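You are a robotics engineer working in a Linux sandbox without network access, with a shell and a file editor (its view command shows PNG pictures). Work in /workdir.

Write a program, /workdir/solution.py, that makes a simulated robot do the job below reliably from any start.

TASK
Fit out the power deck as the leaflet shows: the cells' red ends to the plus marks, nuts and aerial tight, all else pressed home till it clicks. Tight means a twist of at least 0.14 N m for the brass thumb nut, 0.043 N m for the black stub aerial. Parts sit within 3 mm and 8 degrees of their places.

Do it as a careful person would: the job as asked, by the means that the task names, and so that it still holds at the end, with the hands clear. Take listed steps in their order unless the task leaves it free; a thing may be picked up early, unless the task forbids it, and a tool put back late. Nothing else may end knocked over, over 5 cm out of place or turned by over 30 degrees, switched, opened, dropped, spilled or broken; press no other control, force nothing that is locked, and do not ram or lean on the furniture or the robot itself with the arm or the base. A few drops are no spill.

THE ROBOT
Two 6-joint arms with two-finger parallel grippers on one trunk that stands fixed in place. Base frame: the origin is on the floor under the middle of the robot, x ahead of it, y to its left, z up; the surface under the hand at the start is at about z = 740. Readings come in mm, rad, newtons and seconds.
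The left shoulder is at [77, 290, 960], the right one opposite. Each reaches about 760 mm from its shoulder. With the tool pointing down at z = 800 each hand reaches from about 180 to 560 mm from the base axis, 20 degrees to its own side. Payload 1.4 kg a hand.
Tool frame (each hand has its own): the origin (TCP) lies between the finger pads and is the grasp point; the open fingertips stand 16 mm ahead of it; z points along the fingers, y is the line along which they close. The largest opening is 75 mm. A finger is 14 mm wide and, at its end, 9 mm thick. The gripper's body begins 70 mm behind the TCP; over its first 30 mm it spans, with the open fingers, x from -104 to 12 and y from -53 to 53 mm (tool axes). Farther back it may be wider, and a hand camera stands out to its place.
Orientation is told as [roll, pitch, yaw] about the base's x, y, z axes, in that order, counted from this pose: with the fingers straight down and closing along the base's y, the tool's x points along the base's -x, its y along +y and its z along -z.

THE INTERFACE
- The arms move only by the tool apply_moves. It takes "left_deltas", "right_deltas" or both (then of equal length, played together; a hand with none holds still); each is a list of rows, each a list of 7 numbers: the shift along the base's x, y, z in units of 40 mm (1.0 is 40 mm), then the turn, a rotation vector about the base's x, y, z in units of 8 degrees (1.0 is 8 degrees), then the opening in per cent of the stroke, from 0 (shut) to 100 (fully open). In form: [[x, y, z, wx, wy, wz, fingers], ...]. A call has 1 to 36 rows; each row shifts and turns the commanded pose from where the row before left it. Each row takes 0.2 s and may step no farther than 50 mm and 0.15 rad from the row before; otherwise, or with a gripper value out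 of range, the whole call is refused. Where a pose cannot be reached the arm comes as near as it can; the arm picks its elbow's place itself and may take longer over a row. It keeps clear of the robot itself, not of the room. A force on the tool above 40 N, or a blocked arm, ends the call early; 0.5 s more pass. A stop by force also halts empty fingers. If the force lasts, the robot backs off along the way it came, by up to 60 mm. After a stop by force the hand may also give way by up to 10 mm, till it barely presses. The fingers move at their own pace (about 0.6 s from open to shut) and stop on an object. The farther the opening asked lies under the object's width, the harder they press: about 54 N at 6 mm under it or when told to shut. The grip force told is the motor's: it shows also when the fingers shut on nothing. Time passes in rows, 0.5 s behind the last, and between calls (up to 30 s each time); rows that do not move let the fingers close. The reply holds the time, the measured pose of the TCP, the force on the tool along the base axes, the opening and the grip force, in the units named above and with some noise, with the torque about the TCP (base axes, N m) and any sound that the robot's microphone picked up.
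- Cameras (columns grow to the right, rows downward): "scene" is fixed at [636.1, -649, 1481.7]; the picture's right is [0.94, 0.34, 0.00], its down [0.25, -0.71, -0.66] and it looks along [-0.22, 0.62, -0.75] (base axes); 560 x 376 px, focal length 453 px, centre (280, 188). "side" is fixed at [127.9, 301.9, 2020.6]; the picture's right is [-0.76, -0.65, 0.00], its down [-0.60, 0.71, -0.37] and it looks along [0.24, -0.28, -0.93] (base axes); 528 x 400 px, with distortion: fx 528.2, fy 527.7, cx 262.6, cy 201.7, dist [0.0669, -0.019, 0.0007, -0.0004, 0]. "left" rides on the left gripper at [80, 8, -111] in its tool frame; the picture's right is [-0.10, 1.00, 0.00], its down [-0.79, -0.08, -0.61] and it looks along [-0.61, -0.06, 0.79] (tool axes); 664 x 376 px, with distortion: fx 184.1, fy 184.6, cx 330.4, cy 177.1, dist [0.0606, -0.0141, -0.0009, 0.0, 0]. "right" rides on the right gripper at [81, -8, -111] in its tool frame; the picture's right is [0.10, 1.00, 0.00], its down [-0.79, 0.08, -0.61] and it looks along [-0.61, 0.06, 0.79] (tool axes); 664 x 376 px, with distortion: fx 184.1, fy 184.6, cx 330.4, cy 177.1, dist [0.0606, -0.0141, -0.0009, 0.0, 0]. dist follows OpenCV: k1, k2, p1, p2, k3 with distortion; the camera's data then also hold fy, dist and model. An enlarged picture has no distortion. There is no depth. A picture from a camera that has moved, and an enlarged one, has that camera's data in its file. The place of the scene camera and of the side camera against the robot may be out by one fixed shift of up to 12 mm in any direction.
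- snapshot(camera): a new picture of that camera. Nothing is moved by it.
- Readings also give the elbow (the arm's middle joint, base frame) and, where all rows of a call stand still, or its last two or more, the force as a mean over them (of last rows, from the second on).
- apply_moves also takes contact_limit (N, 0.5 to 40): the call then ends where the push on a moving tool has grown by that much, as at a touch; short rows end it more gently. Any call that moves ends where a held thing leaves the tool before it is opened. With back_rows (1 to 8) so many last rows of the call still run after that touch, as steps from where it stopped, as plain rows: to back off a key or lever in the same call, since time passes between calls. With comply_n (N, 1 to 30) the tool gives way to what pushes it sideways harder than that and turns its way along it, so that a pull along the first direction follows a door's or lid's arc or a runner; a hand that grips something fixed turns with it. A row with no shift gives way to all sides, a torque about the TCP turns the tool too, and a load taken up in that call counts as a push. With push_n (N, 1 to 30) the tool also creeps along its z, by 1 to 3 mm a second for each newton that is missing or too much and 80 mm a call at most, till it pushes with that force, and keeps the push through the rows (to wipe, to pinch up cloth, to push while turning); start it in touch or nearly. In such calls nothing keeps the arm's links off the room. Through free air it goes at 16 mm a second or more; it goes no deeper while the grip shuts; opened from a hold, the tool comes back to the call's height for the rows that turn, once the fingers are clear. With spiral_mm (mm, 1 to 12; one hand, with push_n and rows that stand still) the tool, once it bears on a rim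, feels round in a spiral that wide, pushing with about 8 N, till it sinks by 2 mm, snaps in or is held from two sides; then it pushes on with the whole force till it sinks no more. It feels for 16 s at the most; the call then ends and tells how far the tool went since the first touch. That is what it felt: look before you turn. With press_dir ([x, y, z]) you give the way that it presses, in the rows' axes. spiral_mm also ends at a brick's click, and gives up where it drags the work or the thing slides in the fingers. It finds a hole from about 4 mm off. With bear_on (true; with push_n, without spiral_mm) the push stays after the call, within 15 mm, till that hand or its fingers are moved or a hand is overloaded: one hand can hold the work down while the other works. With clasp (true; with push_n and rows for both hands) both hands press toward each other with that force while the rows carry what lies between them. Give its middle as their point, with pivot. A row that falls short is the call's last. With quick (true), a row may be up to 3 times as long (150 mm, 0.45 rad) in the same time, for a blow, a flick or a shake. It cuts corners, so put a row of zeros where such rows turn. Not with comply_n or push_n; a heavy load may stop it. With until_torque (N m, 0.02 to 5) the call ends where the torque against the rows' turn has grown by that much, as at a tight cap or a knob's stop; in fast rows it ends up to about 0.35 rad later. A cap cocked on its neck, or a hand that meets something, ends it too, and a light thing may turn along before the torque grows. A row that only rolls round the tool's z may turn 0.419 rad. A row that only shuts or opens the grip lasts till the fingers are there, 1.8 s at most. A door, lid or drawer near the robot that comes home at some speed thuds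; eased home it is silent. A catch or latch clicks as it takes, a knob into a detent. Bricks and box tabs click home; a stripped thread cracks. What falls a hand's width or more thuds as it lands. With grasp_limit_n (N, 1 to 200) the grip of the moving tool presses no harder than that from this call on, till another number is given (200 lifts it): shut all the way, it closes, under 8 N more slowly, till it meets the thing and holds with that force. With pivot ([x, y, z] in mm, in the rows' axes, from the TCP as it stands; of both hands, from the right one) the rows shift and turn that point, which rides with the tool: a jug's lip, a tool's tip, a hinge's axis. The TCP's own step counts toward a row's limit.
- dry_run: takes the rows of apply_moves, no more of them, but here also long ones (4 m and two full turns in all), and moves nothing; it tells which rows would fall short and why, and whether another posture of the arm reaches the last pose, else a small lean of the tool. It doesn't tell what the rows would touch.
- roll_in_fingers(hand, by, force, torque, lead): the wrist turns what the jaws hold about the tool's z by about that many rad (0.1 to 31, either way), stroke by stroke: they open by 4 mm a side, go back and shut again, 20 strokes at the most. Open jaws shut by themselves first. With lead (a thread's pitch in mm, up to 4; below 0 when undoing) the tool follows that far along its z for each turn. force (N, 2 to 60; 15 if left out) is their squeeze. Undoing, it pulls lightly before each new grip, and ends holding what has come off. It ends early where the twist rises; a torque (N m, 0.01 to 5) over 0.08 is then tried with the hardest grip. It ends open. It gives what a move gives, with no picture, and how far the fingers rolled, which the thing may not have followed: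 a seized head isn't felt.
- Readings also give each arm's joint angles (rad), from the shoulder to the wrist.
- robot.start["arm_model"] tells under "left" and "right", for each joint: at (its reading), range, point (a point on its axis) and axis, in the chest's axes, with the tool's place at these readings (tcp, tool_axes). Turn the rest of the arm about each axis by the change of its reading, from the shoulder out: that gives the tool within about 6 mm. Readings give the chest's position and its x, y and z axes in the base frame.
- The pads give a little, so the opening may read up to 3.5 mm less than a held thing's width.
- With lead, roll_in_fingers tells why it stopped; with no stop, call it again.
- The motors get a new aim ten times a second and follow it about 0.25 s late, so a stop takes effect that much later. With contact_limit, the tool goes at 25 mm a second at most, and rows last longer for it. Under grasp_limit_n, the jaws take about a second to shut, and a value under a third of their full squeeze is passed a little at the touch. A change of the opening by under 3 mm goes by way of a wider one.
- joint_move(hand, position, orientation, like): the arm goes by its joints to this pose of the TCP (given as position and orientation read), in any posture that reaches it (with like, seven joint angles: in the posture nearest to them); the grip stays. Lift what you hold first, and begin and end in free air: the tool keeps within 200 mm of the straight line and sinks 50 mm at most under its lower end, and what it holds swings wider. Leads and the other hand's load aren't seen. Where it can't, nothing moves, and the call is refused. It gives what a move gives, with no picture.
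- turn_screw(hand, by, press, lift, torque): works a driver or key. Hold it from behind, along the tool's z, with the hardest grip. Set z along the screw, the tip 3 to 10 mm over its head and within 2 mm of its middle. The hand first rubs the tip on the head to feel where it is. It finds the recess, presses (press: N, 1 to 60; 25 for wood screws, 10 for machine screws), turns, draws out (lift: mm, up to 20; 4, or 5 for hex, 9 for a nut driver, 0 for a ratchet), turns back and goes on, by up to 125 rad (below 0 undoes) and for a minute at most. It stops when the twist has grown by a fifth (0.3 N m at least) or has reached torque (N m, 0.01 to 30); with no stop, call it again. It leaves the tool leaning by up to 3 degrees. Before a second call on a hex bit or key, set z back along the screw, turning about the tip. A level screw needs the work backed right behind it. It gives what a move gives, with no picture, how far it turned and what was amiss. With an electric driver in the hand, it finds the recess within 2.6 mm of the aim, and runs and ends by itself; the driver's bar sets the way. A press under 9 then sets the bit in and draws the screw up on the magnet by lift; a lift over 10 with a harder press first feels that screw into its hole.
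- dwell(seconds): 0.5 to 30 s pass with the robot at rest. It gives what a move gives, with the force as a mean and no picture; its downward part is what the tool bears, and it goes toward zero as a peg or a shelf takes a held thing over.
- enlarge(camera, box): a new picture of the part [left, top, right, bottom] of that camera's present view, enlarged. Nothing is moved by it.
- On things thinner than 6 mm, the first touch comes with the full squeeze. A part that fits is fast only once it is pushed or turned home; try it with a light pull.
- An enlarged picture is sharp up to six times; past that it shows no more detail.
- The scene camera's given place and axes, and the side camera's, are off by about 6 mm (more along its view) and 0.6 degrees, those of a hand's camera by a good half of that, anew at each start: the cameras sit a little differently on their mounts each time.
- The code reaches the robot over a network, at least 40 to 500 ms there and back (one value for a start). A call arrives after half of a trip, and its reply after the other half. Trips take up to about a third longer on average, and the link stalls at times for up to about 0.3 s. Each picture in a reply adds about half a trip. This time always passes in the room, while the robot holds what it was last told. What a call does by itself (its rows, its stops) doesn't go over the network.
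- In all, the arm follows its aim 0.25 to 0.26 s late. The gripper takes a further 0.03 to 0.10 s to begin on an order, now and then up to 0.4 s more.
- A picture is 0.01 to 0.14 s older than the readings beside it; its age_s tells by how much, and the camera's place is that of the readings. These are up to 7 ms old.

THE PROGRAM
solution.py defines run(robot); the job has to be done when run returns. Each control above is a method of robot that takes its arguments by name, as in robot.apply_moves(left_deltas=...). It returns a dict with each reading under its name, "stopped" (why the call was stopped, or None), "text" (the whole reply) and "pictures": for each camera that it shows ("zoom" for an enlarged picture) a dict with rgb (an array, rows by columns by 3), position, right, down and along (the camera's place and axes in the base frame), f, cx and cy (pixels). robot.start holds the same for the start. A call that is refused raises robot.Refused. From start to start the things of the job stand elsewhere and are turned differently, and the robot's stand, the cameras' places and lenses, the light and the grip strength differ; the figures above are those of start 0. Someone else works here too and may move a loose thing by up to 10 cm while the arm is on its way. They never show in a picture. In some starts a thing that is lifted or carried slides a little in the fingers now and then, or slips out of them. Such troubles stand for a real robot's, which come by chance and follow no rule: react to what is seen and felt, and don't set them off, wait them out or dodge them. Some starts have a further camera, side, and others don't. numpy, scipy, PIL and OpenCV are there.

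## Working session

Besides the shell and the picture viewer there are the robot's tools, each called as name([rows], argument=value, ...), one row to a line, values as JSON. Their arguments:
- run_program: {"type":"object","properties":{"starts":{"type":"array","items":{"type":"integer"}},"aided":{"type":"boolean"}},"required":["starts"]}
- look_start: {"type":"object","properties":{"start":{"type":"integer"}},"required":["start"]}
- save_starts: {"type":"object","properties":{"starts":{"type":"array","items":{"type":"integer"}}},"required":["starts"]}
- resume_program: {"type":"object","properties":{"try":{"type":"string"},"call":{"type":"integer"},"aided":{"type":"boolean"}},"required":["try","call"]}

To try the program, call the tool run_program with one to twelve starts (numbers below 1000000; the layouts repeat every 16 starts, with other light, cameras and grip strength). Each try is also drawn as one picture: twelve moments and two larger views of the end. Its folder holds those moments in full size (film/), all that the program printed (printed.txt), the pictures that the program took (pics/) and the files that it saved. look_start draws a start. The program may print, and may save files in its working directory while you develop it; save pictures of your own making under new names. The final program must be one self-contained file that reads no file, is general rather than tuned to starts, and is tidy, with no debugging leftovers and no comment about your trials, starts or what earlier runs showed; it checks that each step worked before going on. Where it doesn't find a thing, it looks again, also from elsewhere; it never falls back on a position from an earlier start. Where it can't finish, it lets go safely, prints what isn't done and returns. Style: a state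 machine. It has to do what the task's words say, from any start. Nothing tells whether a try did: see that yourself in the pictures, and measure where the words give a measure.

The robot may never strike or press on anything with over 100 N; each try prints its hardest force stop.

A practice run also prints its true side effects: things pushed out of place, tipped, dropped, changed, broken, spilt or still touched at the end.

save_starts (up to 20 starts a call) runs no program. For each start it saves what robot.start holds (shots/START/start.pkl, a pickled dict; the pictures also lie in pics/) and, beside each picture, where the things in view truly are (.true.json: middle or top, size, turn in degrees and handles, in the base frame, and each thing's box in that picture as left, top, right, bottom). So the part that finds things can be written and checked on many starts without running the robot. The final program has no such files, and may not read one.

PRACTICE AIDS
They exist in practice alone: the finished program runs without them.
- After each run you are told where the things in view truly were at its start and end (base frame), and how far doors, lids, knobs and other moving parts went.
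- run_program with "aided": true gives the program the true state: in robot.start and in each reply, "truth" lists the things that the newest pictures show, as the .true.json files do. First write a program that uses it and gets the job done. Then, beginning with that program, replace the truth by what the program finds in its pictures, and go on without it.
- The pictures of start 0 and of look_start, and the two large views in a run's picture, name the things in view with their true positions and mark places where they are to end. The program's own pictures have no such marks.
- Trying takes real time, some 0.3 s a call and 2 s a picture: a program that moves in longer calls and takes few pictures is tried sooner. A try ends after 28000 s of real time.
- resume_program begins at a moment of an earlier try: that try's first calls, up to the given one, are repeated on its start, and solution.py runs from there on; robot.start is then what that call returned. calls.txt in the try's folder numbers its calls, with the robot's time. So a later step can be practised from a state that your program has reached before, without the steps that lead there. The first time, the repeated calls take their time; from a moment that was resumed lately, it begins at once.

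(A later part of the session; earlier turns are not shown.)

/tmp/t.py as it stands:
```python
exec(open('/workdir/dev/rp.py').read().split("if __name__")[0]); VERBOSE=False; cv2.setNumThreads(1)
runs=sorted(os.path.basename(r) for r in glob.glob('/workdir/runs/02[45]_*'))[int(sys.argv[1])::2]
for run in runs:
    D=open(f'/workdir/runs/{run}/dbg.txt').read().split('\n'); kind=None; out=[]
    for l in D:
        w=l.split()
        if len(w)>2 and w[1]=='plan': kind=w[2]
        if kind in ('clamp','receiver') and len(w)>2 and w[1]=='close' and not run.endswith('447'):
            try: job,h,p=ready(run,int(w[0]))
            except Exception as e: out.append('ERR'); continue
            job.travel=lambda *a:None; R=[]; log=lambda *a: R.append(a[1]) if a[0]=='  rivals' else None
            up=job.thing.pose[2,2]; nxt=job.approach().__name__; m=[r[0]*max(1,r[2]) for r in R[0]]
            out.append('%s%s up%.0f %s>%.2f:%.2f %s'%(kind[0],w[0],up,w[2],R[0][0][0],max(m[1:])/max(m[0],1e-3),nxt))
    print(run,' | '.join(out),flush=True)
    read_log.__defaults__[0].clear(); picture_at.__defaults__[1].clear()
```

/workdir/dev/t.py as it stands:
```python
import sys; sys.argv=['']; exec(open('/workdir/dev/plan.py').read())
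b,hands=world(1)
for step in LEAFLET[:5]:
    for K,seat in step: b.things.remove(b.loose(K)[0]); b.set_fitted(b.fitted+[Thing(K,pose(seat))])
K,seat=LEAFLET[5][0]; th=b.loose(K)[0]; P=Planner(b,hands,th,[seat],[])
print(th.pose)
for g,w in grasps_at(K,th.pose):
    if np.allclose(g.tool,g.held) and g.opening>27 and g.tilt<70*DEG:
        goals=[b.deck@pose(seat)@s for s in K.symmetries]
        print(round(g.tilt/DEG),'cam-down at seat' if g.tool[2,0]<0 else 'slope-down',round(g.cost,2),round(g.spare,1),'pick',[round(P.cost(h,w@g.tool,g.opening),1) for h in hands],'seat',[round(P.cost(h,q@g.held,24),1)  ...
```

```bash
cd /workdir; export OPENBLAS_NUM_THREADS=1; sed -i 's/job.travel=lambda \*a:None; R=\[\];/job.travel=lambda *a:None; job.part.seen_twice=False; job.thing.runners_up=getattr(job.thing,"runners_up",[]); R=[];/' /tmp/t.py; (python3 /tmp/t.py 0 > /tmp/o0 2>&1 &); python3 /tmp/t.py 1; sleep 25; cat /tmp/o0
```

```text
024_start264 c431 up1 0.87>0.87:1.01 pick | r853 up1 0.73>0.75:0.69 pick
024_start283 c400 up1 0.81>0.81:0.99 pick | r874 up1 0.94>0.94:0.39 pick | r896 up1 0.85>0.86:0.36 pick | r910 up0 0.28>0.32:2.19 look_again | r912 up-1 0.49>0.44:1.07 look_again | r914 up-1 0.58>0.52:1.05 look_again | r938 up-1 0.85>0.85:1.01 pick | r959 up-0 0.96>0.75:1.00 pick | r982 up0 0.91>0.81:1.01 pick | r1007 up0 0.9>0.76:1.00 pick | r1031 up-0 0.92>0.75:0.96 pick
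024_start319 c395 up1 0.97>0.97:1.00 pick | c413 up0 0.59>0.75:0.96 pick | c426 up0 0.51>0.59:1.02 look_again | c443 up0 1.0>1.00:1.00 pick | c465 up1 0.97>0.97:1.00 pick
024_start345 c353 up1 0.03>0.03:40.00 look_again | c357 up1 0.83>0.83:0.99 pick | r798 up1 0.8>0.81:0.76 pick
024_start358 c362 up1 0.91>0.91:1.01 pick | r736 up1 0.88>0.89:0.53 pick | r759 up1 0.87>0.87:0.52 pick
024_start365 c392 up1 0.89>0.89:1.00 pick | r716 up1 0.77>0.77:0.49 pick
025_start410 c357 up1 0.92>0.92:0.97 pick | r682 up1 0.82>0.82:0.39 pick
025_start430 c392 up1 0.92>0.92:0.99 pick | r744 up1 0.78>0.78:0.40 pick | r766 up1 0.82>0.83:0.58 pick
025_start459 c469 up1 0.77>0.77:1.00 pick | r840 up1 0.85>0.86:0.43 pick | r860 up1 0.85>0.85:0.40 pick
025_start484 c417 up1 0.89>0.89:1.01 pick | r728 up1 0.86>0.85:0.30 pick
025_start499 c394 up1 0.65>0.64:1.00 pick | r700 up1 0.75>0.78:0.51 pick
025_start506 c539 up1 0.92>0.92:0.98 pick | r831 up1 0.85>0.83:0.44 pick
024_start259 c556 up1 0.6>0.60:1.02 pick | r934 up1 0.85>0.83:0.35 pick
024_start273 c364 up1 0.72>0.72:1.00 pick | r751 up1 0.89>0.89:0.48 pick
024_start295 c428 up1 0.92>0.92:0.98 pick | r861 up1 0.83>0.81:0.41 pick | r881 up1 0.83>0.83:0.69 pick
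024_start320 c439 up1 0.97>0.97:1.00 pick | r859 up1 0.79>0.81:0.48 pick | r879 up1 0.9>0.90:0.35 pick
024_start354 c378 up1 0.95>0.93:1.02 pick | c397 up1 0.94>0.94:1.00 pick | c420 up1 0.62>0.62:1.03 pick | r859 up1 0.79>0.79:0.45 pick
024_start364 c374 up1 0.84>0.84:0.99 pick | r728 up1 0.72>0.73:0.47 pick
025_start389 c379 up1 0.74>0.68:0.99 pick | r738 up1 0.91>0.91:0.35 pick | r759 up1 0.85>0.84:0.59 pick
025_start412 r1127 up1 0.87>0.88:0.44 pick
025_start447 
025_start471 c404 up1 0.95>0.78:1.08 pick | r933 up1 0.86>0.86:0.43 pick | r955 up1 0.8>0.79:0.67 pick
025_start492 c373 up1 0.93>0.93:1.00 pick | r687 up1 0.8>0.81:0.46 pick
025_start503 c411 up1 0.96>0.95:0.99 pick | r768 up1 0.84>0.82:0.40 pick
```

```bash
cd /workdir && wc -l src/* && cat dev/mk.sh && grep -n '# dev' src/* && grep -n '\blog\b' src/* | head -30 && ls old runs | tail -40
```

```text
   135 src/a_geom.py
    75 src/b_kin.py
   151 src/c_shapes.py
   351 src/d_vision.py
   255 src/e_kit.py
   349 src/f_arm.py
   233 src/g_find.py
   165 src/h_bench.py
    98 src/i_move.py
   368 src/j_plan.py
   800 src/k_job.py
  2980 total
#!/bin/bash
# mk.sh [dev files...] : build solution.py from src (+ dev wrappers)
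cd /workdir; cat src/[a-z]_*.py > solution.py; if [ $# -gt 0 ]; then cat dev/log.py "$@" >> solution.py; fi; python3 -m py_compile solution.py && wc -l solution.py
src/f_arm.py:208:            if why or 'heard' in reply: log('   said', why[:90], reply.get('heard', ''))  # dev
src/f_arm.py:307:            log('    push', self.tool[2, 3] - DECK_Z, self.force, self.lag[:3], self.gap)  # dev
src/f_arm.py:341:        log('sight', self, fit, guess)  # dev
src/g_find.py:200:        if rivals: log('  rivals', [(round(float(r.agreement), 2), round(r.fit.score, 2), round(r.fit.support)) for r in [match] + rivals])  # dev
src/h_bench.py:120:            log('board', fit.score, fit.count, untwist(inv(self.goal(BOARD_SEAT)) @ hand.camera @ fit.pose) / [1, 1, 1, DEG, DEG, DEG], untwist(inv(self.goal(BOARD_SEAT)) @ where)[:2])  # dev
src/h_bench.py:165:        log('observe', hand.side, apply(inv(self.deck), point), [(t.kind.name, round(float(t.quality), 2)) for t in found])  # dev
src/i_move.py:47:    log('route', hand.side, rise, pull, back, by_home, round(best[0]))  # dev
src/k_job.py:123:                log('deck', hand.side, worse.score, fit.score, fit.count)  # dev
src/k_job.py:158:            log('held', match.agreement, match.fit.score, difference(load.pose, inv(tool) @ match.thing.pose) / [1, 1, 1, DEG, DEG, DEG], hand.gap, load.gauged)  # dev
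src/k_job.py:178:        log('  gauge', self.offset()[:3] @ self.bench.deck[:3, :3], height, hand.force)  # dev
src/k_job.py:188:        log('  pull', raised, hand.force, hand.lag[:3], self.ear.pops - pops)  # dev
src/k_job.py:202:                log('  wedged', hand.gap, hand.opening, hand.squeeze)  # dev
src/k_job.py:242:            log('errors', hand.side, len(poses), hand.balance, hand.model.errors / np.where(hand.model.SPREAD > 1, 1, DEG))  # dev
src/k_job.py:315:                m = self.move; log('plan', part.kind.name, m.hand.side, 'tilt', m.grasp.tilt / DEG, 'cost', m.cost, 'seat', m.seat and m.seat.pose[:3, 3], 'width', m.grasp.width, untwist(inv(m.grasp.tool))[:3], least_room, 'rank', m.rank, 'up', thing.pose[2, :3], 'rough' * m.grasp.rough)  # dev
src/k_job.py:317:        log('no plan', part.kind.name, untwist(self.thing.pose))  # dev
src/k_job.py:337:        log('close', match.agreement, match.fit.score, difference(move.start, match.thing.pose) / [1, 1, 1, DEG, DEG, DEG], 'lowest', thing.kind.lowest(match.thing.pose) - TABLE_Z)  # dev
src/k_job.py:376:        log('pick', 'miss', miss, 'touch', by_touch, met, 'gap', hand.gap, hand.force)  # dev
src/k_job.py:420:        log('replan', 'tilt', move.grasp.tilt / DEG, 'cost', move.cost, move.seat and move.seat.pose[:3, 3], bool(move.stroke))  # dev
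src/k_job.py:434:        log('pivot', 'wall', apply(inv(self.bench.deck), stroke.wall[:3, 3]), 'lean', stroke.lean / DEG, 'slant', slant_of(before) / DEG, 'by', stroke.angle / DEG, 'hinge', hinge(before), apply(load.pose, hinge(before)))  # dev
src/k_job.py:442:            log('   stroke', 'short', short, 'rise', rise, 'F', hand.force @ stroke.wall[:3, :3], 'lag', hand.lag[:3] @ stroke.wall[:3, :3], hand.gap, hand.squeeze)  # dev
src/k_job.py:450:        log('   now slant', slant_of(inv(load.pose)) / DEG, 'tip', load.pose[:3, 3], 'tilt', math.acos((hand.tool @ load.pose)[2, 2]) / DEG)  # dev
src/k_job.py:466:        log('down', thing.kind.lowest(thing.pose) - TABLE_Z)  # dev
src/k_job.py:502:            log('align', miss / [1, 1, 1, DEG, DEG, DEG], self.part.probe)  # dev
src/k_job.py:520:        log('  at', self.offset()[:3] @ self.bench.deck[:3, :3], self.offset()[3:] @ self.bench.deck[:3, :3] / DEG, 'F', hand.force, 'lag', hand.lag[:3])  # dev
src/k_job.py:556:        log('  pressed', self.clicked, self.offset()[2], hand.force)  # dev
src/k_job.py:572:        log('  result', kind.name, match.agreement, offset[:3] @ bench.deck[:3, :3], offset[3:] / DEG, self.clicked or part.tight)  # dev
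src/k_job.py:612:        log('  push pose', cost, planner.obstacles.clearance(gripper(0), tool)[0], tool[:3, 1])  # dev
src/k_job.py:624:        log('  pushed', self.clicked, part.felt_rise, hand.force)  # dev
src/k_job.py:647:        log('  span', len(tools), here)  # dev
src/k_job.py:649:        log('  first', self.offset()[:3], hand.force, hand.torque)  # dev
src/k_job.py:670:            log('  stroke', stroke, len(tools), 'twist %.3f' % hand.twist, 'T', hand.torque, 'F', hand.force, hand.lag[:3], hand.gap)  # dev
src/k_job.py:692:            log('  caught', hand.lag[:3])  # dev
src/k_job.py:705:            log('  tighten', 'twist %.3f' % hand.twist, twists[-1], 'T', hand.torque, 'F', hand.force)  # dev
src/k_job.py:735:        log('review', seat.kind.name)  # dev
src/k_job.py:754:        log('TROUBLE', repr(trouble))  # dev
src/f_arm.py:208:            if why or 'heard' in reply: log('   said', why[:90], reply.get('heard', ''))  # dev
src/f_arm.py:307:            log('    push', self.tool[2, 3] - DECK_Z, self.force, self.lag[:3], self.gap)  # dev
src/f_arm.py:341:        log('sight', self, fit, guess)  # dev
src/g_find.py:200:        if rivals: log('  rivals', [(round(float(r.agreement), 2), round(r.fit.score, 2), round(r.fit.support)) for r in [match] + rivals])  # dev
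src/h_bench.py:120:            log('board', fit.score, fit.count, untwist(inv(self.goal(BOARD_SEAT)) @ hand.camera @ fit.pose) / [1, 1, 1, DEG, DEG, DEG], untwist(inv(self.goal(BOARD_SEAT)) @ where)[:2])  # dev
src/h_bench.py:165:        log('observe', hand.side, apply(inv(self.deck), point), [(t.kind.name, round(float(t.quality), 2)) for t in found])  # dev
src/i_move.py:47:    log('route', hand.side, rise, pull, back, by_home, round(best[0]))  # dev
src/k_job.py:123:                log('deck', hand.side, worse.score, fit.score, fit.count)  # dev
src/k_job.py:158:            log('held', match.agreement, match.fit.score, difference(load.pose, inv(tool) @ match.thing.pose) / [1, 1, 1, DEG, DEG, DEG], hand.gap, load.gauged)  # dev
src/k_job.py:178:        log('  gauge', self.offset()[:3] @ self.bench.deck[:3, :3], height, hand.force)  # dev
src/k_job.py:188:        log('  pull', raised, hand.force, hand.lag[:3], self.ear.pops - pops)  # dev
src/k_job.py:202:                log('  wedged', hand.gap, hand.opening, hand.squeeze)  # dev
src/k_job.py:242:            log('errors', hand.side, len(poses), hand.balance, hand.model.errors / np.where(hand.model.SPREAD > 1, 1, DEG))  # dev
src/k_job.py:315:                m = self.move; log('plan', part.kind.name, m.hand.side, 'tilt', m.grasp.tilt / DEG, 'cost', m.cost, 'seat', m.seat and m.seat.pose[:3, 3], 'width', m.grasp.width, untwist(inv(m.grasp.tool))[:3], least_room, 'rank', m.rank, 'up', thing.pose[2, :3], 'rough' * m.grasp.rough)  # dev
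src/k_job.py:317:        log('no plan', part.kind.name, untwist(self.thing.pose))  # dev
src/k_job.py:337:        log('close', match.agreement, match.fit.score, difference(move.start, match.thing.pose) / [1, 1, 1, DEG, DEG, DEG], 'lowest', thing.kind.lowest(match.thing.pose) - TABLE_Z)  # dev
src/k_job.py:376:        log('pick', 'miss', miss, 'touch', by_touch, met, 'gap', hand.gap, hand.force)  # dev
src/k_job.py:420:        log('replan', 'tilt', move.grasp.tilt / DEG, 'cost', move.cost, move.seat and move.seat.pose[:3, 3], bool(move.stroke))  # dev
src/k_job.py:434:        log('pivot', 'wall', apply(inv(self.bench.deck), stroke.wall[:3, 3]), 'lean', stroke.lean / DEG, 'slant', slant_of(before) / DEG, 'by', stroke.angle / DEG, 'hinge', hinge(before), apply(load.pose, hinge(before)))  # dev
src/k_job.py:442:            log('   stroke', 'short', short, 'rise', rise, 'F', hand.force @ stroke.wall[:3, :3], 'lag', hand.lag[:3] @ stroke.wall[:3, :3], hand.gap, hand.squeeze)  # dev
src/k_job.py:450:        log('   now slant', slant_of(inv(load.pose)) / DEG, 'tip', load.pose[:3, 3], 'tilt', math.acos((hand.tool @ load.pose)[2, 2]) / DEG)  # dev
src/k_job.py:466:        log('down', thing.kind.lowest(thing.pose) - TABLE_Z)  # dev
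src/k_job.py:502:            log('align', miss / [1, 1, 1, DEG, DEG, DEG], self.part.probe)  # dev
src/k_job.py:520:        log('  at', self.offset()[:3] @ self.bench.deck[:3, :3], self.offset()[3:] @ self.bench.deck[:3, :3] / DEG, 'F', hand.force, 'lag', hand.lag[:3])  # dev
src/k_job.py:556:        log('  pressed', self.clicked, self.offset()[2], hand.force)  # dev
src/k_job.py:572:        log('  result', kind.name, match.agreement, offset[:3] @ bench.deck[:3, :3], offset[3:] / DEG, self.clicked or part.tight)  # dev
src/k_job.py:612:        log('  push pose', cost, planner.obstacles.clearance(gripper(0), tool)[0], tool[:3, 1])  # dev
src/k_job.py:624:        log('  pushed', self.clicked, part.felt_rise, hand.force)  # dev
src/k_job.py:647:        log('  span', len(tools), here)  # dev
src/k_job.py:649:        log('  first', self.offset()[:3], hand.force, hand.torque)  # dev
021_start123
021_start124
021_start125
022_start124
023_start128
023_start129
023_start130
023_start132
023_start133
023_start134
023_start135
023_start137
023_start138
023_start140
023_start141
023_start142
024_start259
024_start264
024_start273
024_start283
024_start295
024_start319
024_start320
024_start345
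024_start354
024_start358
024_start364
024_start365
025_start389
025_start410
025_start412
025_start430
025_start447
025_start459
025_start471
025_start484
025_start492
025_start499
025_start503
025_start506
```

```bash
cd /workdir && cat src/k_job.py
```

```text
# ---------------------------------------------------------------------------
# The job, as a state machine: each state is a method that returns the next
# ---------------------------------------------------------------------------

TIME_LIMIT = 6000
MOST_TRIES, MOST_SEARCHES, MOST_REPLANS, MOST_REVIEWS, MOST_TROUBLES = 20, 6, 5, 25, 60
PIVOT_GRIP, STROKE_GRIP = 2.5, 30


class Progress:
    """How far the work on one part has come, and what has been tried.

    Once the part is on its seat, `rise` is how much too high it shows and `felt_rise` how much too high it feels.
    """

    def __init__(self, seats, clicks):
        self.kind, self.seats, self.clicks_before = seats[0].kind, seats, clicks
        self.mishaps, self.puts, self.misses, self.probe = [], [], [], np.zeros(2)
        self.tries = self.searches = self.misgrips = self.pushes = 0
        self.slant = self.rise = self.twist = 0.0
        self.placed = self.stood_pull = self.in_review = self.seen_twice = False
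        self.felt_rise = None

    @property
    def tight(self):
        """Whether the part has taken well over the twist that is asked for."""
        return bool(self.kind.thread) and self.twist > 1.15 * self.kind.thread.tight + 0.04


def next_probe(misses, sight):
    """The likeliest place for a part's guides, given where they were not. Pictures are least sure along their sight."""
    grid = np.moveaxis(np.mgrid[-12:13, -12:13] / 4, 0, -1)
    along, across = grid @ unit(sight[:2]), grid @ unit([-sight[1], sight[0]])
    belief = np.exp(-np.hypot(along, across / 0.65))
    for miss in misses:
        belief *= 1 - 0.9 * np.exp(-((grid - miss) ** 2).sum(2) ** 2)
    return grid[np.unravel_index(ndimage.gaussian_filter(belief, 2.0).argmax(), belief.shape)]


class Job:

    def __init__(self, robot):
        self.ear = Ear()
        self.hands = [Hand(robot, side, self.ear) for side in ('left', 'right')]
        self.postures = [(kind, kind.usual) for kind in (*KINDS, STAND)]
        self.bench = self.part = self.thing = self.move = self.focus = self.sought = self.failure = None
        self.troubles, self.reviews, self.suspects = 0, 0, []

    # ----- what several states need -----

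    @property
    def able_hands(self):
        return [hand for hand in self.hands if hand.deck_sightings > 2]

    @property
    def empty_seats(self):
        return [seat for seat in SEATS if not self.bench or seat not in self.bench.fitted]

    @property
    def clicked(self):
        """Whether the present part has clicked, with no pop since."""
        return self.ear.last_click > self.part.clicks_before

    @property
    def clicks_owed(self):
        """How many of the fitted parts have popped loose, by the count of clicks and pops."""
        return sum(seat.kind.clicks for seat in self.bench.fitted) - self.ear.clicks + self.ear.pops

    def planner(self, thing, least_room):
        return Planner(self.bench, self.able_hands, thing, self.part.seats, self.part.mishaps, self.part.puts, least_room)

    def seat_at(self, where, slack=1):
        """The empty seat that a part at this pose sits in, and its goal there; or None."""
        kind = self.part.kind
        for seat, symmetry in itertools.product(self.part.seats, kind.symmetries):
            offset = difference(self.bench.goal(seat) @ symmetry, where) / slack
            if norm(offset[:2]) < 2 and offset[2] < kind.entry and norm(offset[3:]) < 9 * DEG:
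                return seat, self.bench.goal(seat) @ symmetry
        return None

    def travel(self, hand, target):
        """Bring a hand to a pose by a safe way, once the other is out of the way."""
        for other in self.hands:
            if other is not hand and norm(other.tool[:3, 3] - other.home[:3, 3]) > 40:
                other.swing(*route(other, self.bench.obstacles(), other.home))
        try:
            hand.swing(*route(hand, self.bench.obstacles(), target))
        except Trouble:
            hand.model.barred += [] if hand.held else [target]
            raise

    def look_at(self, point, slant=0.0):
        """Observe the bench round a point with the hand that sees it best, if there is a place to look from."""
        obstacles = self.bench.obstacles()
        options = [(*viewpoint(hand, obstacles, point, slant), hand) for hand in self.able_hands]
        _, tool, hand = min(options, key=lambda option: option[0] + 60 * (norm(option[2].tool - option[2].home) < 40))
        if tool is not None:
            hand.opening = 12
            self.travel(hand, tool)
            self.bench.observe(hand, point, [(kind, posture) for kind, posture in self.postures if self.bench.loose_count(kind)])

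    def widen_search(self, kind):
        """From now on look for parts of this kind however they may lie."""
        self.postures += [(kind, posture) for posture in kind.postures if (kind, posture) not in self.postures]

    def spot_deck(self, hand):
        """Search what a hand's camera shows for the deck; its pose, or None."""
        picture, rough = hand.look(apply(hand.tool, [-45, 0, 220]), 950), []
        cues = Cues(picture, 3, 10, picture.covered(hand.blockers()))
        for pixel in np.mgrid[30:picture.size[0]:60, 30:picture.size[1]:60].reshape(2, -1).T:
            place = ground(picture, hand.camera, pixel)
            if place[0] > 200 and min(norm((place - other.kinematics.foot)[:2]) for other in self.hands) < 540:
                rough.append(DECK.usual.match(cues, hand.camera, pixel))
        for score, where in sorted(rough, key=lambda match: -match[0])[:2]:
            if score:
                picture = hand.look(where[:3, 3], 500)
                guesses = [inv(hand.camera) @ where @ pose(turn=rot_z(flip)) for flip in (0, math.pi)]
                fits = [locate(picture, DECK.shape, guess, np.linalg.inv(spread(guess, 15, [3, 3, 5])), hand.blockers())
                        for guess in guesses]
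                worse, fit = sorted(fits, key=lambda fit: fit.score)
                log('deck', hand.side, worse.score, fit.score, fit.count)  # dev
                if fit.score > max(0.62, worse.score + 0.08) and fit.count > 300:
                    deck = level(hand.camera @ fit.pose, DECK_Z)
                    hand.model.learn(hand.q, hand.sense, deck, fit.pose, fit.doubt(0.25, 0.08))
                    return deck
        return None

    def measure_held(self, doubt, toward=(0, 0, 0), guesses=()):
        """Measure the held part between the fingers, near one of some guesses, and the hand against the deck."""
        hand, load = self.move.hand, self.move.hand.held
        view = self.bench.view(hand, apply(hand.tool, load.middle) + toward, 75 + 1.2 * load.kind.radius, deck_hides=False)
        tool, kind = hand.tool, load.kind

        def match_at(where, doubt, turn):
            lever = motion_at((tool @ where)[:3, 3] - apply(tool, [0, 0, 10]))
            covariance = np.linalg.inv(spread(tool, [doubt, 0.4, doubt], [1, turn, 1]))
            return Match(view, Thing(kind, tool @ where, lever @ covariance @ lever.T), search=True)

        def matches():
            if kind in FUSES:
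                # A fuse's top face fits at any slant, so its slants are tried one by one and weighed by the edges they explain.
                yield max((match_at(guess, doubt, 2) for guess in guesses or [load.pose]), key=lambda match: match.fit.support)
                slants = [load.pose @ turned_about(kind.middle, rot_y(slant * DEG)) for slant in range(-30, 31, 6)]
                yield max((match_at(slant, 6, 2) for slant in slants), key=lambda match: match.fit.support)
                return
            if kind.radius < 22 or not kind.fold:
                # A small part's pitch hardly shows, so it counts as unchanged unless another pitch fits far better.
                steady = match_at(load.pose, doubt, 0.03)
                pitched = match_at(load.pose, doubt, 3 * doubt) if steady.fit.score < 0.89 else steady
                yield pitched if pitched.fit.score > steady.fit.score + 0.11 else steady
            else:
                yield match_at(load.pose, doubt, 3 * doubt)
            yield match_at(load.pose, 6, 18 if kind.fold else 7)

        for match in matches():
            log('held', match.agreement, match.fit.score, difference(load.pose, inv(tool) @ match.thing.pose) / [1, 1, 1, DEG, DEG, DEG], hand.gap, load.gauged)  # dev
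            if match.agreement > 0.4 and load.may_lie_at(inv(tool) @ match.thing.pose):
                load.update(inv(tool) @ match.thing.pose, hand.model.mount)
                break

    def has_slid(self):
        slid = untwist(self.move.hand.held.pose @ self.move.grasp.held)
        return norm(slid[:3]) > 4 or norm(slid[3:]) > 6 * DEG

    def offset(self):
        """How far the held part is from its goal."""
        return difference(self.move.goal, self.move.hand.tool @ self.move.hand.held.pose)

    def tool_for(self, shift):
        """The tool's pose that holds the part at its goal, shifted by so much."""
        return shifted(self.move.goal, shift) @ inv(self.move.hand.held.pose)

    def gauge_at(self, height):
        """Take in that the held part touches something at this height above its goal."""
        hand = self.move.hand
        log('  gauge', self.offset()[:3] @ self.bench.deck[:3, :3], height, hand.force)  # dev
        hand.held.pose = inv(hand.tool) @ at_height(hand.tool @ hand.held.pose, hand.camera, self.move.goal[2, 3] + height)
        hand.held.gauged = True

    def comes_free(self, point):
        """Lift the held part a little. If its seat comes along, the part is caught in it and goes back down."""
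        hand, kind = self.move.hand, self.part.kind
        touch, pops = hand.tool, self.ear.pops
        hand.line(shifted(touch, [0, 0, min(6.5, kind.entry)]))
        raised = self.bench.raised(hand, point)
        log('  pull', raised, hand.force, hand.lag[:3], self.ear.pops - pops)  # dev
        if raised > 2.2 or (kind.thread and self.ear.pops > pops):
            hand.line(touch)
            return False
        return True

    def let_go(self, thing, extra=0.0):
        """Take the load off, open the fingers till they are free, and lift them clear of a thing."""
        hand = self.move.hand
        hand.line(hand.tool)
        width, hand.held = hand.held.width if hand.held else hand.gap, None
        hand.grip(width + 2 * RELEASE_PLAY + extra)
        for _ in range(3):
            if hand.squeeze > 1.5 and hand.gap > hand.opening - 1:
                log('  wedged', hand.gap, hand.opening, hand.squeeze)  # dev
                hand.grip(hand.gap + 4)
        top = apply(thing.pose, thing.kind.shape.corners)[:, 2].max()
        closing = hand.tool[:3, 1]
        up = closing * (closing @ DOWN) - DOWN
        hand.shift(up / up[2] * max(15, top + 10 - apply(hand.tool, [0, 0, 16])[2]), pace=8)

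    # ----- states that get to know the bench -----

    def find_deck(self):
        for azimuth in (None, 0.6, 0.0, -0.6, 1.0):
            for hand in sorted(self.hands, key=lambda hand: abs(hand.tool[1, 3])):
                if azimuth is not None:
                    facing = pose(hand.kinematics.foot, rot_z(-azimuth * np.sign(hand.kinematics.foot[1])))
                    hand.swing(facing @ pose([290, 0, 990], TOOL_DOWN))
                deck = self.spot_deck(hand)
                if deck is not None:
                    self.bench = Bench(deck)
                    return self.calibrate
                if azimuth is not None:
                    hand.swing(hand.home)
        return self.give_up('the deck was not found')

    def calibrate(self):
        """Let each arm learn its errors from pictures of its own fingers and of the deck."""
        bench = self.bench
        for hand in (hand for hand in self.hands if hand.deck_sightings < 8):
            for opening in (46, 26):
                hand.grip(opening)
                hand.sight(hand.look(apply(hand.tool, [0, 0, 10]), 80), fingertips(hand.gap), np.eye(4), on_tool=True)
            poses = calibration_poses(hand, bench)
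            for _ in range(14):
                poses = [tool for tool in poses if hand.model.margin(tool) > 0.1]
                if not poses or hand.deck_sightings >= 8:
                    break
                gains = [information_gain(hand, bench.deck, tool) - 0.002 * norm((tool - hand.tool)[:3, 3]) for tool in poses]
                self.travel(hand, poses.pop(int(np.argmax(gains))))
                picture = hand.look(bench.deck[:3, 3], 340)
                if hand.sight(picture, bench.assembly, bench.deck, hand.blockers()):
                    hand.balance = hand.balance * white_balance(picture, DECK.shape, inv(hand.camera) @ bench.deck) ** 0.6
            log('errors', hand.side, len(poses), hand.balance, hand.model.errors / np.where(hand.model.SPREAD > 1, 1, DEG))  # dev
        if not self.able_hands:
            return self.give_up('the cameras could not be set by the deck')
        self.focus, self.sought = bench.deck[:3, 3], {kind: bench.loose_count(kind) for kind in KINDS}
        return self.survey

    def survey(self):
        """Look over the bench, outward from the focus, till what is sought is found."""
        bench = self.bench
        missing = [kind for kind in self.sought if sum(t.quality > SURE for t in bench.loose(kind)) < self.sought[kind]]
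        if not missing or self.failure:
            return self.choose
        for thing in (t for kind in missing for t in bench.loose(kind) if t.quality <= SURE and not t.examined):
            thing.examined = True
            self.look_at(thing.middle)
            return self.survey
        distance = np.linalg.norm(bench.places - bench.deck[:3, 3], axis=2)
        reach = np.min([np.linalg.norm((bench.places - hand.kinematics.foot)[..., :2], axis=2) for hand in self.hands], 0)
        wanted = ndimage.binary_opening(~bench.seen & (distance < 500) & (reach < 680) & (bench.places[..., 0] > 180), np.ones((3, 3)))
        if not wanted.any():
            return self.choose
        worth = wanted * np.exp(-np.linalg.norm(bench.places - self.focus, axis=2) / 120)
        worth = ndimage.gaussian_filter(worth, (16, 8), mode='constant')
        best = np.unravel_index(worth.argmax(), worth.shape)
        self.look_at(bench.places[best], self.part.slant if self.part else 0.0)
        if (bench.seen & wanted).sum() < 100:
            bench.seen[max(best[0] - 25, 0):best[0] + 26, max(best[1] - 15, 0):best[1] + 16] = True
        return self.survey

    def search(self):
        """Start a new survey for a part that is not where it was thought to be, each time from another side."""
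        part = self.part
        part.searches += 1
        if part.searches > MOST_SEARCHES:
            return self.give_up(f'the {part.kind.name} was not found')
        self.widen_search(part.kind)
        self.sought, part.slant = {part.kind: 1}, (0.0, 0.6, -0.6)[(part.searches - 1) % 3]
        self.bench.seen[:] = False
        return self.survey
< truncated lines 281-515 >
....bear(4.5)
        else:
            for force, below in ((8, math.inf), (16, (kind.entry - 1) * kind.clicks)):
                if kind.caught < self.offset()[2] < below and not self.clicked:
                    hand.press(force)
        log('  at', self.offset()[:3] @ self.bench.deck[:3, :3], self.offset()[3:] @ self.bench.deck[:3, :3] / DEG, 'F', hand.force, 'lag', hand.lag[:3])  # dev
        if self.offset()[2] > kind.caught and not (self.ear.pops > pops if kind.thread else self.clicked):
            return self.feel
        self.part.placed = True
        hand.shift(-0.7 * hand.lag[:3] * [1, 1, 0])
        return self.start_thread if kind.thread else self.press

    def feel(self):
        """The part seems to have landed on the rim of its guides: note where, lift it, and choose where to try next."""
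        move, hand, part, kind = self.move, self.move.hand, self.part, self.part.kind
        self.measure_held(1, 5 * DOWN)
        if abs(self.offset()[2] - kind.entry) < 2 and not hand.held.gauged:
            self.gauge_at(kind.entry)
        part.misses.append(self.offset()[:2])
        touch = hand.tool
        if not self.comes_free(move.goal[:3, 3]):
            part.placed = True
            return self.start_thread if kind.thread else self.press
        if self.offset()[2] < kind.entry + 2.5:
            hand.shift([0, 0, kind.entry + 5 - self.offset()[2]])
        if len(part.misses) > 7:
            part.tries += 2
            part.mishaps.append((hand, touch))
            hand.held.replans = MOST_REPLANS
            return self.replan
        part.probe = next_probe(part.misses, move.goal[:3, 3] - hand.camera[:3, 3])
        hand.settle(self.tool_for([*part.probe, kind.entry + 5]), within=0.8)
        return self.align

    def press(self):
        """Push the part home, still holding it."""
        hand = self.move.hand
        if self.part.kind.clicks and (not self.clicked or self.offset()[2] > 3):
            hand.press(20)
        if hand.force[2] < 5:
            hand.bear(7)
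        log('  pressed', self.clicked, self.offset()[2], hand.force)  # dev
        return self.release

    def release(self):
        self.let_go(Thing(self.part.kind, self.move.goal), 2 * bool(self.part.kind.thread))
        return self.inspect

    def inspect(self):
        """Look at the part on its seat, and go on by what shows."""
        bench, move, part, kind = self.bench, self.move, self.part, self.part.kind
        view = bench.view(move.hand, apply(move.goal, kind.middle), 75 + 1.2 * kind.radius, deck_hides=False)
        covariance = np.linalg.inv(spread(np.eye(4), [0.5, 0.5, 2], 2))
        match = max((Match(view, Thing(kind, shifted(move.goal, [0, 0, rise]), covariance),
                           [(bench.assembly, inv(view.camera) @ bench.deck, -0.3)], search=True)
                     for rise in (0, 4)), key=lambda match: match.agreement)
        offset = difference(move.goal, match.thing.pose)
        log('  result', kind.name, match.agreement, offset[:3] @ bench.deck[:3, :3], offset[3:] / DEG, self.clicked or part.tight)  # dev
        there = match.agreement > 0.3 and norm(offset[:2]) < 2.5 and -3.5 < offset[2] < kind.entry + 3
        part.rise, tilt = offset[2] * there, norm(offset[3:5]) * there
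        if kind.thread:
            home = part.tight and part.rise < (7 if move.seat.on else 3)
        elif not kind.clicks:
            home = there and part.rise < 2 and tilt < 1.5 * DEG
        elif part.felt_rise is None:
            home = self.clicked and part.rise < 1.8 and tilt < 4 * DEG and not part.misses
        else:
            home = abs(part.felt_rise) < 3.3 and (self.clicked or (there and (part.stood_pull or part.in_review)))
        if home:
            return self.seated
        is_host = any(seat.on is move.seat for seat in bench.fitted)
        if not (there or is_host or (kind.clicks and self.clicked)):
            return self.lost
        part.pushes += 1
        if kind.thread:
            return self.screw if part.pushes < 5 else self.give_up(f'the {kind.name} would not tighten')
        if part.pushes < 3:
            return self.push_home
        if is_host or part.stood_pull:
            return self.seated
        self.thing, part.placed = match.thing, False
        bench.things.append(self.thing)
        return self.plan

    def push_home(self):
        """Press on top of the part with the shut fingers, and feel how high it then stands."""
        move, part = self.move, self.part
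        planner = self.planner(Thing(part.kind, move.goal), -1.0)
        top = apply(move.goal, part.kind.button) + [0, 0, part.rise]
        leans = [np.eye(3), *[turn(angle) for turn in (rot_x, rot_y) for angle in (-0.2, 0.2)]]
        tools = [pose(top, rot_z(yaw_of(move.goal) + yaw * DEG) @ lean @ TOOL_DOWN) @ pose([0, 0, -16])
                 for yaw in range(0, 360, 15) for lean in leans]
        costs = [(planner.cost(hand, shifted(tool, 2 * DOWN), 0) + min(5, planner.cost(hand, tool, 8))
                  + 30 * (1 + tool[2, 2]) + apart(tool, hand.tool) / 300, hand, tool) for hand in self.able_hands for tool in tools]
        cost, hand, tool = min(costs, key=lambda option: option[0])
        if cost == math.inf:
            return self.inspect
        log('  push pose', cost, planner.obstacles.clearance(gripper(0), tool)[0], tool[:3, 1])  # dev
        move.hand, hand.opening, clicks, pops = hand, 0, self.ear.clicks, self.ear.pops
        part.mishaps.append((hand, tool))
        self.travel(hand, shifted(tool, [0, 0, 12]))
        self.bench.view(hand, top, 110)
        hand.grip(0)
        hand.settle(shifted(tool, [0, 0, 4]), within=1.0)
        if hand.advance(shifted(tool, 8 * DOWN)):
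            if self.ear.clicks == clicks:
                hand.press(23)
            hand.press(9)
        part.felt_rise = part.rise + hand.tool[2, 3] - tool[2, 3]
        log('  pushed', self.clicked, part.felt_rise, hand.force)  # dev
        hand.line(shifted(hand.tool, [0, 0, 14]))
        hand.grip(next((gap for gap in (34, 20, 8) if planner.obstacles.clearance(gripper(gap), hand.tool)[0] > 2), 0))
        if self.ear.pops > pops:
            part.in_review = part.stood_pull = False
        return self.inspect

    def turning(self, hand, tool):
        """Poses of the tool round the seat's axis, counterclockwise, as far to both sides as the hand has room to go."""
        obstacles, shape = self.bench.obstacles(), gripper(round(self.part.kind.thread.width + 7))
        sides = []
        for sign in (-1, 1):
            tools = (turned_about(self.move.goal[:3, 3], rot_z(sign * 0.14 * k)) @ tool for k in range(sign > 0, 24))
            sides.append(list(itertools.takewhile(
                lambda other: hand.model.margin(other) > 0.08 and obstacles.clearance(shape, shifted(other, 2 * DOWN))[0] > 0.3, tools)))
        return sides[0][::-1] + sides[1]

    def start_thread(self):
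        """Give the part its first turn while bearing on it, so that it stays on its stud."""
        hand = self.move.hand
        start = shifted(hand.tool, [*-self.offset()[:2], -1.5])
        tools = self.turning(hand, start)
        here = min(range(len(tools)), key=lambda k: apart(tools[k], start), default=0)
        log('  span', len(tools), here)  # dev
        hand.follow([hand.joints(tool) for tool in tools[here::-1]])
        log('  first', self.offset()[:3], hand.force, hand.torque)  # dev
        return self.release

    def screw(self):
        """Run the part down its thread, stroke by stroke, till it resists."""
        move, kind = self.move, self.part.kind
        grips = [pose(move.goal[:3, 3] + [0, 0, kind.thread.height + 16], rot_z(yaw) @ TOOL_DOWN) for yaw in (0, 0.8, -0.8)]
        tools, hand = max(((self.turning(hand, grip), hand) for hand in self.able_hands for grip in grips),
                          key=lambda option: min(len(option[0]), 22) + 3 * (option[1] is move.hand))
        if len(tools) < 4:
            return self.give_up(f'there is no room to turn the {kind.name}')
        move.hand, hand.opening = hand, kind.thread.width + 7
        first = min(range(len(tools)), key=lambda k: abs(k - len(tools) / 2))
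        self.straddle(tools[first])
        twists = []
        for stroke in range(math.ceil(55 / (0.14 * len(tools)))):
            if not self.wind_back(tools[1 if stroke else first:], STROKE_GRIP):
                break
            hand.follow([hand.joints(shifted(tool, 2 * DOWN)) for tool in tools[-2::-1]])
            twists.append(hand.twist)
            idle = min(np.median(twists), 0.08)
            log('  stroke', stroke, len(tools), 'twist %.3f' % hand.twist, 'T', hand.torque, 'F', hand.force, hand.lag[:3], hand.gap)  # dev
            rolled_off = hand.gap < kind.thread.width - 4 or norm(hand.lag[:2]) > 4
            if rolled_off or hand.torque[2] > 0.14 or hand.twist > idle + 0.1:
                self.part.twist = self.tighten(tools, idle)
                if self.part.tight:
                    break
        return self.release

    def straddle(self, tool):
        """Bring the open fingers down round the part from above."""
        hand, kind = self.move.hand, self.part.kind
        self.travel(hand, shifted(tool, [0, 0, max(14, kind.top - kind.thread.height + 12)]))
        self.bench.view(hand, self.move.goal[:3, 3], 110)
        hand.settle(tool, within=1.0)

    def wind_back(self, tools, squeeze):
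        """Open the fingers, turn them back and grip anew. Tells whether the part is between them."""
        hand, width = self.move.hand, self.part.kind.thread.width
        hand.grip(width + 7)
        hand.follow([hand.joints(tool) for tool in tools])
        if norm((hand.tool - tools[-1])[:2, 3]) > 5.5:
            # A finger has caught on something beside the part.
            log('  caught', hand.lag[:3])  # dev
            hand.line(shifted(hand.tool, [0, 0, 12]))
            self.straddle(tools[-1])
        hand.grip(0, squeeze=squeeze)
        return abs(hand.gap - width) < 4

    def tighten(self, tools, idle):
        """Grip the part hard and turn it on in small steps. Tells what twist it took."""
        hand, thread, twists = self.move.hand, self.part.kind.thread, [0.0, 0.0]
        self.wind_back(tools[1:], thread.final_grip)
        for tool in tools[-2::-1]:
            hand.follow([hand.joints(shifted(tool, DOWN))])
            twists.append((hand.twist - idle + hand.torque[2] - 0.04) / 2)
            log('  tighten', 'twist %.3f' % hand.twist, twists[-1], 'T', hand.torque, 'F', hand.force)  # dev
            if min(twists[-2:]) > 1.7 * thread.tight + 0.045:
                break
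        return sorted(twists)[-2]

    def seated(self):
        """Note the part as fitted. After a pop that no click has made good, its neighbours need another look."""
        bench, move, ear = self.bench, self.move, self.ear
        bench.set_fitted(move.seat, move.goal)
        outcome = f'tight at {self.part.twist:.2f} N m' if self.part.tight else 'clicked home' if self.clicked else 'in place'
        print(f'{move.seat.kind.name}: {outcome}')
        if move.seat.kind in (BOARD, NUT):
            bench.measure_board(move.hand)
        if ear.popped_at is not None:
            self.suspects = sorted((seat for seat in bench.fitted if seat.kind.clicks and not (seat is move.seat and self.clicked)),
                                   key=lambda seat: norm((bench.goal(seat)[:3, 3] - ear.popped_at)[:2]))
        if self.clicks_owed <= 0 or not self.suspects or self.reviews == MOST_REVIEWS:
            self.suspects = []
            ear.pops -= self.clicks_owed
        self.part = ear.popped_at = None
        return self.review if self.suspects else self.choose

    def review(self):
        """Press a part that may have come loose once more."""
        seat = self.suspects.pop(0)
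        self.reviews += 1
        self.part = Progress([seat], self.ear.clicks)
        self.part.placed, self.part.in_review, self.part.pushes = True, True, 1
        self.move = Move(0.0, self.move.hand, goal=self.bench.deck @ self.bench.fitted[seat], seat=seat)
        self.bench.set_fitted(seat, None)
        log('review', seat.kind.name)  # dev
        return self.push_home

    # ----- states for when something has gone wrong, and the end -----

    def lost(self):
        """Search for a part that has left the hand or its seat, outward from the hand."""
        part = self.part
        part.placed = part.in_review = part.stood_pull = False
        part.felt_rise, part.twist, part.tries = None, 0.0, part.tries + 1
        self.widen_search(part.kind)
        self.focus, self.sought = np.r_[self.move.hand.tool[:2, 3], TABLE_Z], {part.kind: self.bench.loose_count(part.kind)}
        self.bench.seen[:], self.move = False, None
        return self.survey

    def recover(self, trouble):
        """Get clear after a stop or a slip, and take the work up again from how things now are."""
        self.troubles += 1
        print(f'trouble: {trouble}')
        log('TROUBLE', repr(trouble))  # dev
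        if self.troubles > MOST_TROUBLES:
            return self.give_up(str(trouble)) if self.troubles < MOST_TROUBLES + 5 else None
        if self.failure and not self.bench:
            return None
        if self.part is None or self.move is None:
            return self.find_deck if self.bench is None else self.calibrate if self.sought is None else self.survey
        hand, load = self.move.hand, self.move.hand.held
        if self.part.placed:
            return self.release
        self.part.mishaps.append((hand, hand.tool))
        if not load and hand.opening < hand.gap - 1:
            hand.grip(hand.gap + 7)
        raised = lifted(hand, hand.tool, 25, 0)
        if hand.model.margin(raised) > 0:
            hand.line(raised)
        if load:
            hand.grip(0)
            load.gauged = False
            self.measure_held(4)
            return self.replan
        return self.lost if isinstance(trouble, Slip) else self.choose

    def give_up(self, why):
        """Note why the job cannot be finished; the next state lets go of what is held."""
        self.failure = self.failure or why
        hand = self.move and self.move.hand
        return self.finish if not (hand and hand.held) else self.release if self.part.placed else self.replan

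    def finish(self):
        """Take the hands clear of the work."""
        for hand in self.hands if self.bench else ():
            hand.swing(*route(hand, self.bench.obstacles(), hand.home))


def run(robot):
    job = Job(robot)
    state = job.find_deck
    while state:
        try:
            state = state()
        except (Trouble, robot.Refused, ArithmeticError, ValueError) as trouble:
            state = functools.partial(job.recover, trouble)
    if job.empty_seats:
        print(f'Stopped: {job.failure}. Not fitted:', ', '.join(seat.kind.name for seat in job.empty_seats))
    else:
        print('The power deck is fitted out.')
```

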